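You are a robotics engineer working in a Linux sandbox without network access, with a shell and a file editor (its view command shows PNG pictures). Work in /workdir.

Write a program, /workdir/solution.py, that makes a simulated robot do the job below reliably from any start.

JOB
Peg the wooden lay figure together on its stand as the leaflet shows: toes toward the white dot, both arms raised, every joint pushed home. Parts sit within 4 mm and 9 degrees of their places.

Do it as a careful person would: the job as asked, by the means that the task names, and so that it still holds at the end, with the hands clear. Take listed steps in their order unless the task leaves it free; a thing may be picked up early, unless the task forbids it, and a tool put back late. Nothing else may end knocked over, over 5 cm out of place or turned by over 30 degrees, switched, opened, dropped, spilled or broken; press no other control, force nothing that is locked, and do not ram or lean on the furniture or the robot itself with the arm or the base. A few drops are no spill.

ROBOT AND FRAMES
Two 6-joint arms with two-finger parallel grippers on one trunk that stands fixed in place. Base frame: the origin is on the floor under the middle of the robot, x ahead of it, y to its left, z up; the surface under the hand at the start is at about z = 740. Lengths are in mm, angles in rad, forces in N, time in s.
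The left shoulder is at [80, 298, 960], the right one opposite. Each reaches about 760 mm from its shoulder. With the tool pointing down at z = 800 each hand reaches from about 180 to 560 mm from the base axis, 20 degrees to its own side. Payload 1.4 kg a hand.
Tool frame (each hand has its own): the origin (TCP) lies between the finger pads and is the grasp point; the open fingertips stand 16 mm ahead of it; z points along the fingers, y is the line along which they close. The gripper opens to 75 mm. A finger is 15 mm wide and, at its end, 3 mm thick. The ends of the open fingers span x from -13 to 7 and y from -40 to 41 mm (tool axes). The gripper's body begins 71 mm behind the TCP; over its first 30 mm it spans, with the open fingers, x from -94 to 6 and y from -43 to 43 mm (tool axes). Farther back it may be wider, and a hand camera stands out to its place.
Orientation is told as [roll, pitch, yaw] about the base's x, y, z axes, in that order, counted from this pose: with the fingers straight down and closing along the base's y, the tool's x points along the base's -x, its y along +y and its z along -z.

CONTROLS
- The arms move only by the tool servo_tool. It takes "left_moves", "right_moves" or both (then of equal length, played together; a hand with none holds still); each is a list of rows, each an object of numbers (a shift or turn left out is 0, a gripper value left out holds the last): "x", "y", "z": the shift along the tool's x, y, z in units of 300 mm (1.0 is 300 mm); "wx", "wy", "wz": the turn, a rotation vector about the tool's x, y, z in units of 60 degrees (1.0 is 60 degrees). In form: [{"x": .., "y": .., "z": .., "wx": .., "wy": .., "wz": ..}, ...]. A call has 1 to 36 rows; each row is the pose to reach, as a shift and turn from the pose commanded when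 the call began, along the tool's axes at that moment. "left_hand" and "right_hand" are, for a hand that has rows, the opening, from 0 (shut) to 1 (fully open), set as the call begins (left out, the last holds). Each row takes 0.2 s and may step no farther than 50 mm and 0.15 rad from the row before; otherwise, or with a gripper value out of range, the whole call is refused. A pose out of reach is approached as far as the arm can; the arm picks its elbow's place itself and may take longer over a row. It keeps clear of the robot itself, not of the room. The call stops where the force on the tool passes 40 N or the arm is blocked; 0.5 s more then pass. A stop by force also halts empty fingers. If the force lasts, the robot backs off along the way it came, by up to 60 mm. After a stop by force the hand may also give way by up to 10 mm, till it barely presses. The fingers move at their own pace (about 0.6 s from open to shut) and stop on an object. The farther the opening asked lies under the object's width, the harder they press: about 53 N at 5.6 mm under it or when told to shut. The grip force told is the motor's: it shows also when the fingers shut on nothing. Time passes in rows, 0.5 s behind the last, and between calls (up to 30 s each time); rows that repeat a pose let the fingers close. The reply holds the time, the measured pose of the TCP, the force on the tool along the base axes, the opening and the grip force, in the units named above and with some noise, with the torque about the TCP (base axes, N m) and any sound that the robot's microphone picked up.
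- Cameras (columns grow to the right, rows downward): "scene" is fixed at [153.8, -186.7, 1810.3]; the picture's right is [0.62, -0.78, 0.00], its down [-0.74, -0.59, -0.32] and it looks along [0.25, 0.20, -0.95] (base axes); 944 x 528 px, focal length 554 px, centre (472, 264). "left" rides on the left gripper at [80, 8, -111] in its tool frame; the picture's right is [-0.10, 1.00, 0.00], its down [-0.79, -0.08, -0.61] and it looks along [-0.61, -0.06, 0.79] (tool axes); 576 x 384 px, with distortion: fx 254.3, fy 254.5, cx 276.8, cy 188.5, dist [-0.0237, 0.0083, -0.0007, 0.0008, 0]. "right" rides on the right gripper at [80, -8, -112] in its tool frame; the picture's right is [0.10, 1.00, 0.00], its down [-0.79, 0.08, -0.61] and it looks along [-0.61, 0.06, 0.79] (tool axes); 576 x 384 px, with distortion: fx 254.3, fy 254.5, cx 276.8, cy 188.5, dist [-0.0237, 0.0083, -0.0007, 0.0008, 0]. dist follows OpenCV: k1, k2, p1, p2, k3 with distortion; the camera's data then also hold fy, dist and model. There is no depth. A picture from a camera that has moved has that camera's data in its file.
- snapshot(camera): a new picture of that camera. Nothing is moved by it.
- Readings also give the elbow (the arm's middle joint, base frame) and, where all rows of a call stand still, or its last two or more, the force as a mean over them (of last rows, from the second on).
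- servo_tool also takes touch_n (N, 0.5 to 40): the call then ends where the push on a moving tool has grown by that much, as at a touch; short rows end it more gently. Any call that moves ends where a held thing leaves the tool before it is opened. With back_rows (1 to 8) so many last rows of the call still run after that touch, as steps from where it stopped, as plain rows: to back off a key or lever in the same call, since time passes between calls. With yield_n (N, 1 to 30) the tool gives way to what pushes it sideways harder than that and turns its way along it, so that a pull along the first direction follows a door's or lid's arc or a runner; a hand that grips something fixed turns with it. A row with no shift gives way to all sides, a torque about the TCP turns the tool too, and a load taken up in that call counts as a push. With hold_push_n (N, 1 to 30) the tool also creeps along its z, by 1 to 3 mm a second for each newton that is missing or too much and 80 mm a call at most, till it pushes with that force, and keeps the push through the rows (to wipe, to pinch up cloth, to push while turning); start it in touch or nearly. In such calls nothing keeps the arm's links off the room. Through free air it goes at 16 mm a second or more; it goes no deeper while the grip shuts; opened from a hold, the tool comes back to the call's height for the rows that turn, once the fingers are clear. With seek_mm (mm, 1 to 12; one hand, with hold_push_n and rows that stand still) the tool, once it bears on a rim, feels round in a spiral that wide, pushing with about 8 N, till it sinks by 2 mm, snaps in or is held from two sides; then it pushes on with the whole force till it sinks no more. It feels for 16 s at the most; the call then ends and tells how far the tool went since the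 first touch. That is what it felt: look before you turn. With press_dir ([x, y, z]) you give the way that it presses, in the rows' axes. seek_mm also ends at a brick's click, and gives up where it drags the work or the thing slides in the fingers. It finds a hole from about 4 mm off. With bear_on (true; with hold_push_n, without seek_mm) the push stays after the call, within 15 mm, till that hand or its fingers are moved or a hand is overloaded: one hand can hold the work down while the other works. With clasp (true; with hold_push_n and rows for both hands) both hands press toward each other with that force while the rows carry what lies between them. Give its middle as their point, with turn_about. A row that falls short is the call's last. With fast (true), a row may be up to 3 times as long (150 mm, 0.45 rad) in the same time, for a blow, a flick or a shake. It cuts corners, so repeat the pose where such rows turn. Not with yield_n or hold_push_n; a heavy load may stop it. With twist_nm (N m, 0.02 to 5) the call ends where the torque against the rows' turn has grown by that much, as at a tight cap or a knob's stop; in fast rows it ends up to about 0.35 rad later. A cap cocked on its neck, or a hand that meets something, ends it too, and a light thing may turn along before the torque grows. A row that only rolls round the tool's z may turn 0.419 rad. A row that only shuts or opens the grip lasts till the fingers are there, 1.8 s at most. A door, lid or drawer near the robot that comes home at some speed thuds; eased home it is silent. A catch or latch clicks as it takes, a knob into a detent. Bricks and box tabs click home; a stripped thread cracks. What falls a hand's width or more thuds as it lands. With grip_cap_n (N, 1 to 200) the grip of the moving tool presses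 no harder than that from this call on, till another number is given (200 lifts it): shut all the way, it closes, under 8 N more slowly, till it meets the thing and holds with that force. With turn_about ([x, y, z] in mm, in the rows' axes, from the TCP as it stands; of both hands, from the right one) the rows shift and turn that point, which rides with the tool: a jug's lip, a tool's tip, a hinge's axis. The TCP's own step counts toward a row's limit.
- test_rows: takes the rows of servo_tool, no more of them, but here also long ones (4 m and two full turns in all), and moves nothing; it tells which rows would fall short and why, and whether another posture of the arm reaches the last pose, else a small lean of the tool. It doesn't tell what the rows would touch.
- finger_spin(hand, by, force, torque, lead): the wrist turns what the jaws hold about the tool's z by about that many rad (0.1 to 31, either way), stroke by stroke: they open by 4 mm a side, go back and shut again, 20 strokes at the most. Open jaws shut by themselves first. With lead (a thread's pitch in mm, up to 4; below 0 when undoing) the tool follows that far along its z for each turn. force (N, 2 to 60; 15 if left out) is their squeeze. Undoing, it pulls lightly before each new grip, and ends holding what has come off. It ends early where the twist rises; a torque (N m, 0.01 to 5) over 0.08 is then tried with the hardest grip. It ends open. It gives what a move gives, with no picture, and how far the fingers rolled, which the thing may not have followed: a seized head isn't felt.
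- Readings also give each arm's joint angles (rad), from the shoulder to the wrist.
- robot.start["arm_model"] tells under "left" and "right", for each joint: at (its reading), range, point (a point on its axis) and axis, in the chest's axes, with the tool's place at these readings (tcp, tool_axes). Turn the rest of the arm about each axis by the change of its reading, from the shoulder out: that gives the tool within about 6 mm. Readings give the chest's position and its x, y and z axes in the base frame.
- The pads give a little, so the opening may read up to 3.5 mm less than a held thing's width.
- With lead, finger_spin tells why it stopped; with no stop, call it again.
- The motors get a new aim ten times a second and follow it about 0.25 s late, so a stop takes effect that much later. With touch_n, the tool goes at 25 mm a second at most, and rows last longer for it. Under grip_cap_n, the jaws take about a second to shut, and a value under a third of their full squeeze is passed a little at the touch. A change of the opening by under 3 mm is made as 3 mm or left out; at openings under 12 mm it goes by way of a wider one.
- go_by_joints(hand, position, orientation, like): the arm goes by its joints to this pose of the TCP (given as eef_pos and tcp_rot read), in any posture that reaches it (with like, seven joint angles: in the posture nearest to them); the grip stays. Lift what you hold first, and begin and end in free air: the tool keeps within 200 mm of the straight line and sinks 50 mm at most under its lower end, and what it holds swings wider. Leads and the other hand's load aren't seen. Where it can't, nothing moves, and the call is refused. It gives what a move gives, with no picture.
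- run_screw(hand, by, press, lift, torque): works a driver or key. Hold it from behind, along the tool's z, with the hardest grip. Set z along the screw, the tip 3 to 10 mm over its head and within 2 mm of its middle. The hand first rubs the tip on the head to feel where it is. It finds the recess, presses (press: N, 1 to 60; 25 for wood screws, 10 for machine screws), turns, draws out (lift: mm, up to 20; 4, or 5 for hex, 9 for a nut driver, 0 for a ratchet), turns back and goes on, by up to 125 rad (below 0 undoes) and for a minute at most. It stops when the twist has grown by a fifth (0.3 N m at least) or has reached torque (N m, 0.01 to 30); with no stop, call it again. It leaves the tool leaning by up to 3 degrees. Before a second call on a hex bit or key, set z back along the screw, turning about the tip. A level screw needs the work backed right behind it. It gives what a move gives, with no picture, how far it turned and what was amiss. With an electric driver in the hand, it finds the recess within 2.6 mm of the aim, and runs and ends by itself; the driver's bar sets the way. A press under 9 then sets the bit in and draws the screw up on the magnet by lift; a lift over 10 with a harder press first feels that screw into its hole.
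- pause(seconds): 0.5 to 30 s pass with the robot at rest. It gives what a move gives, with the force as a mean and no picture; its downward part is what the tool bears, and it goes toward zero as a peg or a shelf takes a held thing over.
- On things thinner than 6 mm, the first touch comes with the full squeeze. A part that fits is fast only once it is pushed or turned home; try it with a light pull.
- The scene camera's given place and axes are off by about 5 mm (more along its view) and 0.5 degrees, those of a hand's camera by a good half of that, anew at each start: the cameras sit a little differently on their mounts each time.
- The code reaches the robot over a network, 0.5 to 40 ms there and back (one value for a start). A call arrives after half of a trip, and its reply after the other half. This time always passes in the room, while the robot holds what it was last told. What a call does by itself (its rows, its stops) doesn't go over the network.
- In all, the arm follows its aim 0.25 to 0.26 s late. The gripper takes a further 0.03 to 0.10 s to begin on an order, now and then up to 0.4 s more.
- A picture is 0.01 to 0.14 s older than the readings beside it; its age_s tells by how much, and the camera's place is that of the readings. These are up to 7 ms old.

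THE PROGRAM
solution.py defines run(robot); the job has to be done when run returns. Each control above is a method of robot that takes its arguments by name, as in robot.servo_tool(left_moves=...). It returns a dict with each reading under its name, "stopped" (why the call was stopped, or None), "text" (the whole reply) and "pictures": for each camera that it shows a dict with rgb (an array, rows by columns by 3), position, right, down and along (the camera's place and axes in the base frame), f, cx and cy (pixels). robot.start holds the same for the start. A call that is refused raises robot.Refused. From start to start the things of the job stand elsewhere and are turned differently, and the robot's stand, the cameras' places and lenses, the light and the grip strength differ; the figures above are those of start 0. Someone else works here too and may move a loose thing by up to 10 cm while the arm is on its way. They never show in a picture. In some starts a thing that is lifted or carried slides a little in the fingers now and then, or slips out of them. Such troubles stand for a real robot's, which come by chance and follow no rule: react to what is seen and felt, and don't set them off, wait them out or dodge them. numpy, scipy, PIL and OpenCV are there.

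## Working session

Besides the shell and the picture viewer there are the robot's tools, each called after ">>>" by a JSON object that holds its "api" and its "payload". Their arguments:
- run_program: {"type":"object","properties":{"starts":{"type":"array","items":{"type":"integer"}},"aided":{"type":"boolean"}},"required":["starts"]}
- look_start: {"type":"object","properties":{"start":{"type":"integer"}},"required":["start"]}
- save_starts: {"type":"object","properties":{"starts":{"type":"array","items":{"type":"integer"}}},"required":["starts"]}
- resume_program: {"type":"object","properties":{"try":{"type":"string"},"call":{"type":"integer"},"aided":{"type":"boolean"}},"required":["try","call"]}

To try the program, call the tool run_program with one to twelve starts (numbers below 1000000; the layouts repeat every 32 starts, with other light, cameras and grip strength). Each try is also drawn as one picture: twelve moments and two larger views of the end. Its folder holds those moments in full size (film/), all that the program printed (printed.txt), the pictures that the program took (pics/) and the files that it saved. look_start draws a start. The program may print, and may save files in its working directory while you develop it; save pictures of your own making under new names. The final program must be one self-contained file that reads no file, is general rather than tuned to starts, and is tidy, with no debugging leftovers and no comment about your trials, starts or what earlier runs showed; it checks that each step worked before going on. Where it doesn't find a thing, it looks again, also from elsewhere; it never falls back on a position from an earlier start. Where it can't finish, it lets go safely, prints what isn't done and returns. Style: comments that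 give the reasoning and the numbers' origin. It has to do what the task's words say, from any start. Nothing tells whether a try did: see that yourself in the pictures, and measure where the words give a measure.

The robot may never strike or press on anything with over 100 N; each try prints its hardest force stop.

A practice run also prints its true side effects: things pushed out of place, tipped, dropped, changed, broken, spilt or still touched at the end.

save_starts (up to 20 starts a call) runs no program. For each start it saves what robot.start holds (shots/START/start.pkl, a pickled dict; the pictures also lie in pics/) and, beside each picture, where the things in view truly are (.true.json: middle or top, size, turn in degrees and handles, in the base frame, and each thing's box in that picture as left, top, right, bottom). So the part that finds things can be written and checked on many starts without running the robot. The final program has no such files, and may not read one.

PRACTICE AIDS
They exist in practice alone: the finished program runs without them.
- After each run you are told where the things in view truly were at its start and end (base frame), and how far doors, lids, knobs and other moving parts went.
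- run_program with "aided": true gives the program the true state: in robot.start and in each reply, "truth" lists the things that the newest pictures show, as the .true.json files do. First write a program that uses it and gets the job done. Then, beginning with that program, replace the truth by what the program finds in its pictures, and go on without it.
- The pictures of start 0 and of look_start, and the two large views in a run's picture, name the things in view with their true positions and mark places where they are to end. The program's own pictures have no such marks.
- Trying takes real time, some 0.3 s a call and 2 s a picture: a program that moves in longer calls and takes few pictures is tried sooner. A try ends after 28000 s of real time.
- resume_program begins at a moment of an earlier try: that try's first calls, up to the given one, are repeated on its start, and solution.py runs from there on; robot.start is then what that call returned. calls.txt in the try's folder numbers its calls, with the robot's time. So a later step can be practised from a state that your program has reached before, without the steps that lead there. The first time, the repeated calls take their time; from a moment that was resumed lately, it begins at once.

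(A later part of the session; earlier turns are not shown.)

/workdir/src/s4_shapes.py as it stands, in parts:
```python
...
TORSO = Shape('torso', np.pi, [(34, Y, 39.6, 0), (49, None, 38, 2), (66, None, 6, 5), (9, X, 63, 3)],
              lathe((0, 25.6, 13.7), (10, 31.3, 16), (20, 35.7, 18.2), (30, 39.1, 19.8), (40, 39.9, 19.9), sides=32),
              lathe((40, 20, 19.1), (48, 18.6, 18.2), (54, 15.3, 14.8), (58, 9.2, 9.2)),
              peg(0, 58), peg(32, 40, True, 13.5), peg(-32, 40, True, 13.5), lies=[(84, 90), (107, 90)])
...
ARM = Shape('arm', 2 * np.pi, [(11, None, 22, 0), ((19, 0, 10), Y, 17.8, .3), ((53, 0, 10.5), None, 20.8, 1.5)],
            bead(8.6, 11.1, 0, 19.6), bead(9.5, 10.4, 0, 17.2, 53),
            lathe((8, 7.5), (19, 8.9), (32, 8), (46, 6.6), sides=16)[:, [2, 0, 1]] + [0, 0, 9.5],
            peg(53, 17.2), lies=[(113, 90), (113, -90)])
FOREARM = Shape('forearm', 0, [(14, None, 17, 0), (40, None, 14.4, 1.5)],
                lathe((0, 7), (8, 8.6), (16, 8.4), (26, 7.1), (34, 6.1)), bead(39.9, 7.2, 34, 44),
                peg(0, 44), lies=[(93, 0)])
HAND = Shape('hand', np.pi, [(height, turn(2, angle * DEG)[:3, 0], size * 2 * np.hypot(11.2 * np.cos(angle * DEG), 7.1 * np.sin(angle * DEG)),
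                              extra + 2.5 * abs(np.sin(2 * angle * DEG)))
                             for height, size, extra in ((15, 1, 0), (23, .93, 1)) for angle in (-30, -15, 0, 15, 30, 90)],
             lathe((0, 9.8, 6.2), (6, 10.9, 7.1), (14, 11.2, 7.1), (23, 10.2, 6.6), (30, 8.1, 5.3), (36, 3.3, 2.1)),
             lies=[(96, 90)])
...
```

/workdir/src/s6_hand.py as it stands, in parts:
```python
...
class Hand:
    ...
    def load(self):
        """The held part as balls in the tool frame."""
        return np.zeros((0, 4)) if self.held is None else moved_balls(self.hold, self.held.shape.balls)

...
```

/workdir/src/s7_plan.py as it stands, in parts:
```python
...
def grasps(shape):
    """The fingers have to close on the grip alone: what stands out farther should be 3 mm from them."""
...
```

```bash
cd /workdir; python3 - <<'E'
exec(open('dev/lib.py').read())
for sh in (ARM,TORSO,HAND,FOREARM):
    G=grasps(sh);ok=np.isfinite(G.costs)
    print(sh.name,G.tools.shape,ok.sum())
    for w in np.unique(G.widths):
        m=ok&(G.widths==w)[:,None]
        T=G.tools[m];p=np.degrees(np.arctan2(-T[:,2,0],-T[:,2,2])).round();h=np.nonzero(m)[1]*15
        if sh in(ARM,TORSO):
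            for hh in np.unique(h):
                if sh is ARM or hh<30: print('  w',w,'head',hh,'pitch',np.unique(p[h==hh]).astype(int)[[0,-1]],len(np.unique(p[h==hh])),'mincost %.1f'%G.costs[m][h==hh].min()) if hh<=180 else 0
E
```

```text
arm (212, 24, 4, 4) 779
  w 17.8 head 0 pitch [-22  60] 12 mincost 0.3
  w 17.8 head 180 pitch [ 7 75] 10 mincost 0.3
  w 20.8 head 0 pitch [-60 150] 20 mincost 1.5
  w 20.8 head 15 pitch [-60  60] 17 mincost 1.5
  w 20.8 head 30 pitch [-60  38] 14 mincost 3.7
  w 20.8 head 150 pitch [ 60 150] 9 mincost 5.1
  w 20.8 head 165 pitch [  7 150] 20 mincost 1.5
  w 20.8 head 180 pitch [-38 150] 26 mincost 1.5
  w 22.0 head 0 pitch [-30 150] 25 mincost 0.0
  w 22.0 head 15 pitch [  7 150] 20 mincost 0.0
  w 22.0 head 30 pitch [ 68 135] 9 mincost 3.6
  w 22.0 head 150 pitch [ 0 23] 4 mincost 4.2
  w 22.0 head 165 pitch [-60  60] 17 mincost 0.0
  w 22.0 head 180 pitch [-60 150] 19 mincost 0.0
torso (163, 24, 4, 4) 1078
  w 6.0 head 0 pitch [-15 105] 17 mincost 7.3
  w 6.0 head 15 pitch [-15  98] 16 mincost 7.3
  w 38.0 head 0 pitch [-60 128] 26 mincost 2.0
  w 38.0 head 15 pitch [-30  98] 18 mincost 3.3
  w 39.6 head 0 pitch [-60 150] 29 mincost 0.0
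hand (1044, 24, 4, 4) 2088
forearm (168, 24, 4, 4) 4032
```

```bash
cd /workdir; ls runs/018_start9/film | tail -5; tail -12 runs/018_start9/calls.txt | cut -c1-200; grep -v "^ *$" runs/018_start9/out.txt | tail -12 | cut -c1-250; python3 - <<'E'
import pickle
L=pickle.load(open('/workdir/runs/018_start9/log.pkl','rb'))
for e in L[-4:]:
    r=e['r'];print(e['kind'],len(e['kw'].get('left_moves',[])),r.get('clock'),r.get('left_eef_pos'),r.get('left_grip_width'),r.get('stopped'),[l for l in r['text'].split('\n') if not l.startswith(('clock','left_','right_','chest','stops so','left joints','right joints'))])
E
```

```text
07_240s.png
08_291s.png
09_344s.png
10_430s.png
11_492s.png
366 472.8 s snapshot
367 472.9 s snapshot
368 480.1 s servo_tool
369 480.1 s snapshot
370 481.6 s servo_tool
371 481.6 s snapshot
372 483.0 s servo_tool
373 483.9 s servo_tool
374 485.2 s servo_tool
375 485.2 s snapshot
376 490.0 s servo_tool
377 492.0 s servo_tool
   truth fore(16 108 28 y-135 t0) foot(-14 -19 36 y-90 t0) foot(-14 19 36 y-90 t0) shin(0 19 78 y-62 t0) shin(0 -19 78 y-73 t0) thig(0 19 142 y-130 t0) thig(0 -19 142 y14 t0) pelv(0 0 193 y89 t0) wais(0 0 222 y89 t0) tors(1 0 262 y-91 t0)
PICK neck left [144. 234.   3.] pitch 38 w 16/36 cost 3.7 call 367 t 473
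   grip; support 0.80 49
   truth neck(144 234 3 y-98 t0)
   close: track [0.5 0.  0.4] moved [ 1.  -0.1  0.5] F [ 0.3 -0.3  0.2]
   hold change [ 0.6 -0.2  0.2  0.4  1.  -0. ] 0.84
   truth neck(145 234 37 y-98 t0)
   width 15.4 hold [-1.1 -0.3 -0.7  0.3  1.5  0.1] 0.84
   SEAT 9 call 375 t 485
   truth fore(16 108 28 y-135 t0) foot(-14 -19 36 y-90 t0) foot(-14 19 36 y-90 t0) shin(0 19 78 y-62 t0) shin(0 -19 78 y-73 t0) thig(0 19 142 y-130 t0) thig(0 -19 142 y14 t0) pelv(0 0 193 y89 t0) wais(0 0 222 y89 t0) tors(1 0 262 y-91 t0)
TROUBLE the neck has left the left hand call 377 t 492
END 9 call 377 t 492 cpu 71 MB 533
servo_tool 4 485.2 [601.3, 266.0, 791.4] 15.4 None []
snapshot 0 None None None None ['taken']
servo_tool 0 490.0 [601.2, 265.6, 792.0] 15.4 None []
servo_tool 18 492.0 [586.8, 162.7, 919.3] 0.0 stopped in row 5 (left hand): the held thing left the tool; the commanded pose is now the measured one ['heard: thud', 'stopped in row 5 (left hand): the held thing left the tool; the commanded pose is now the measured one']
```

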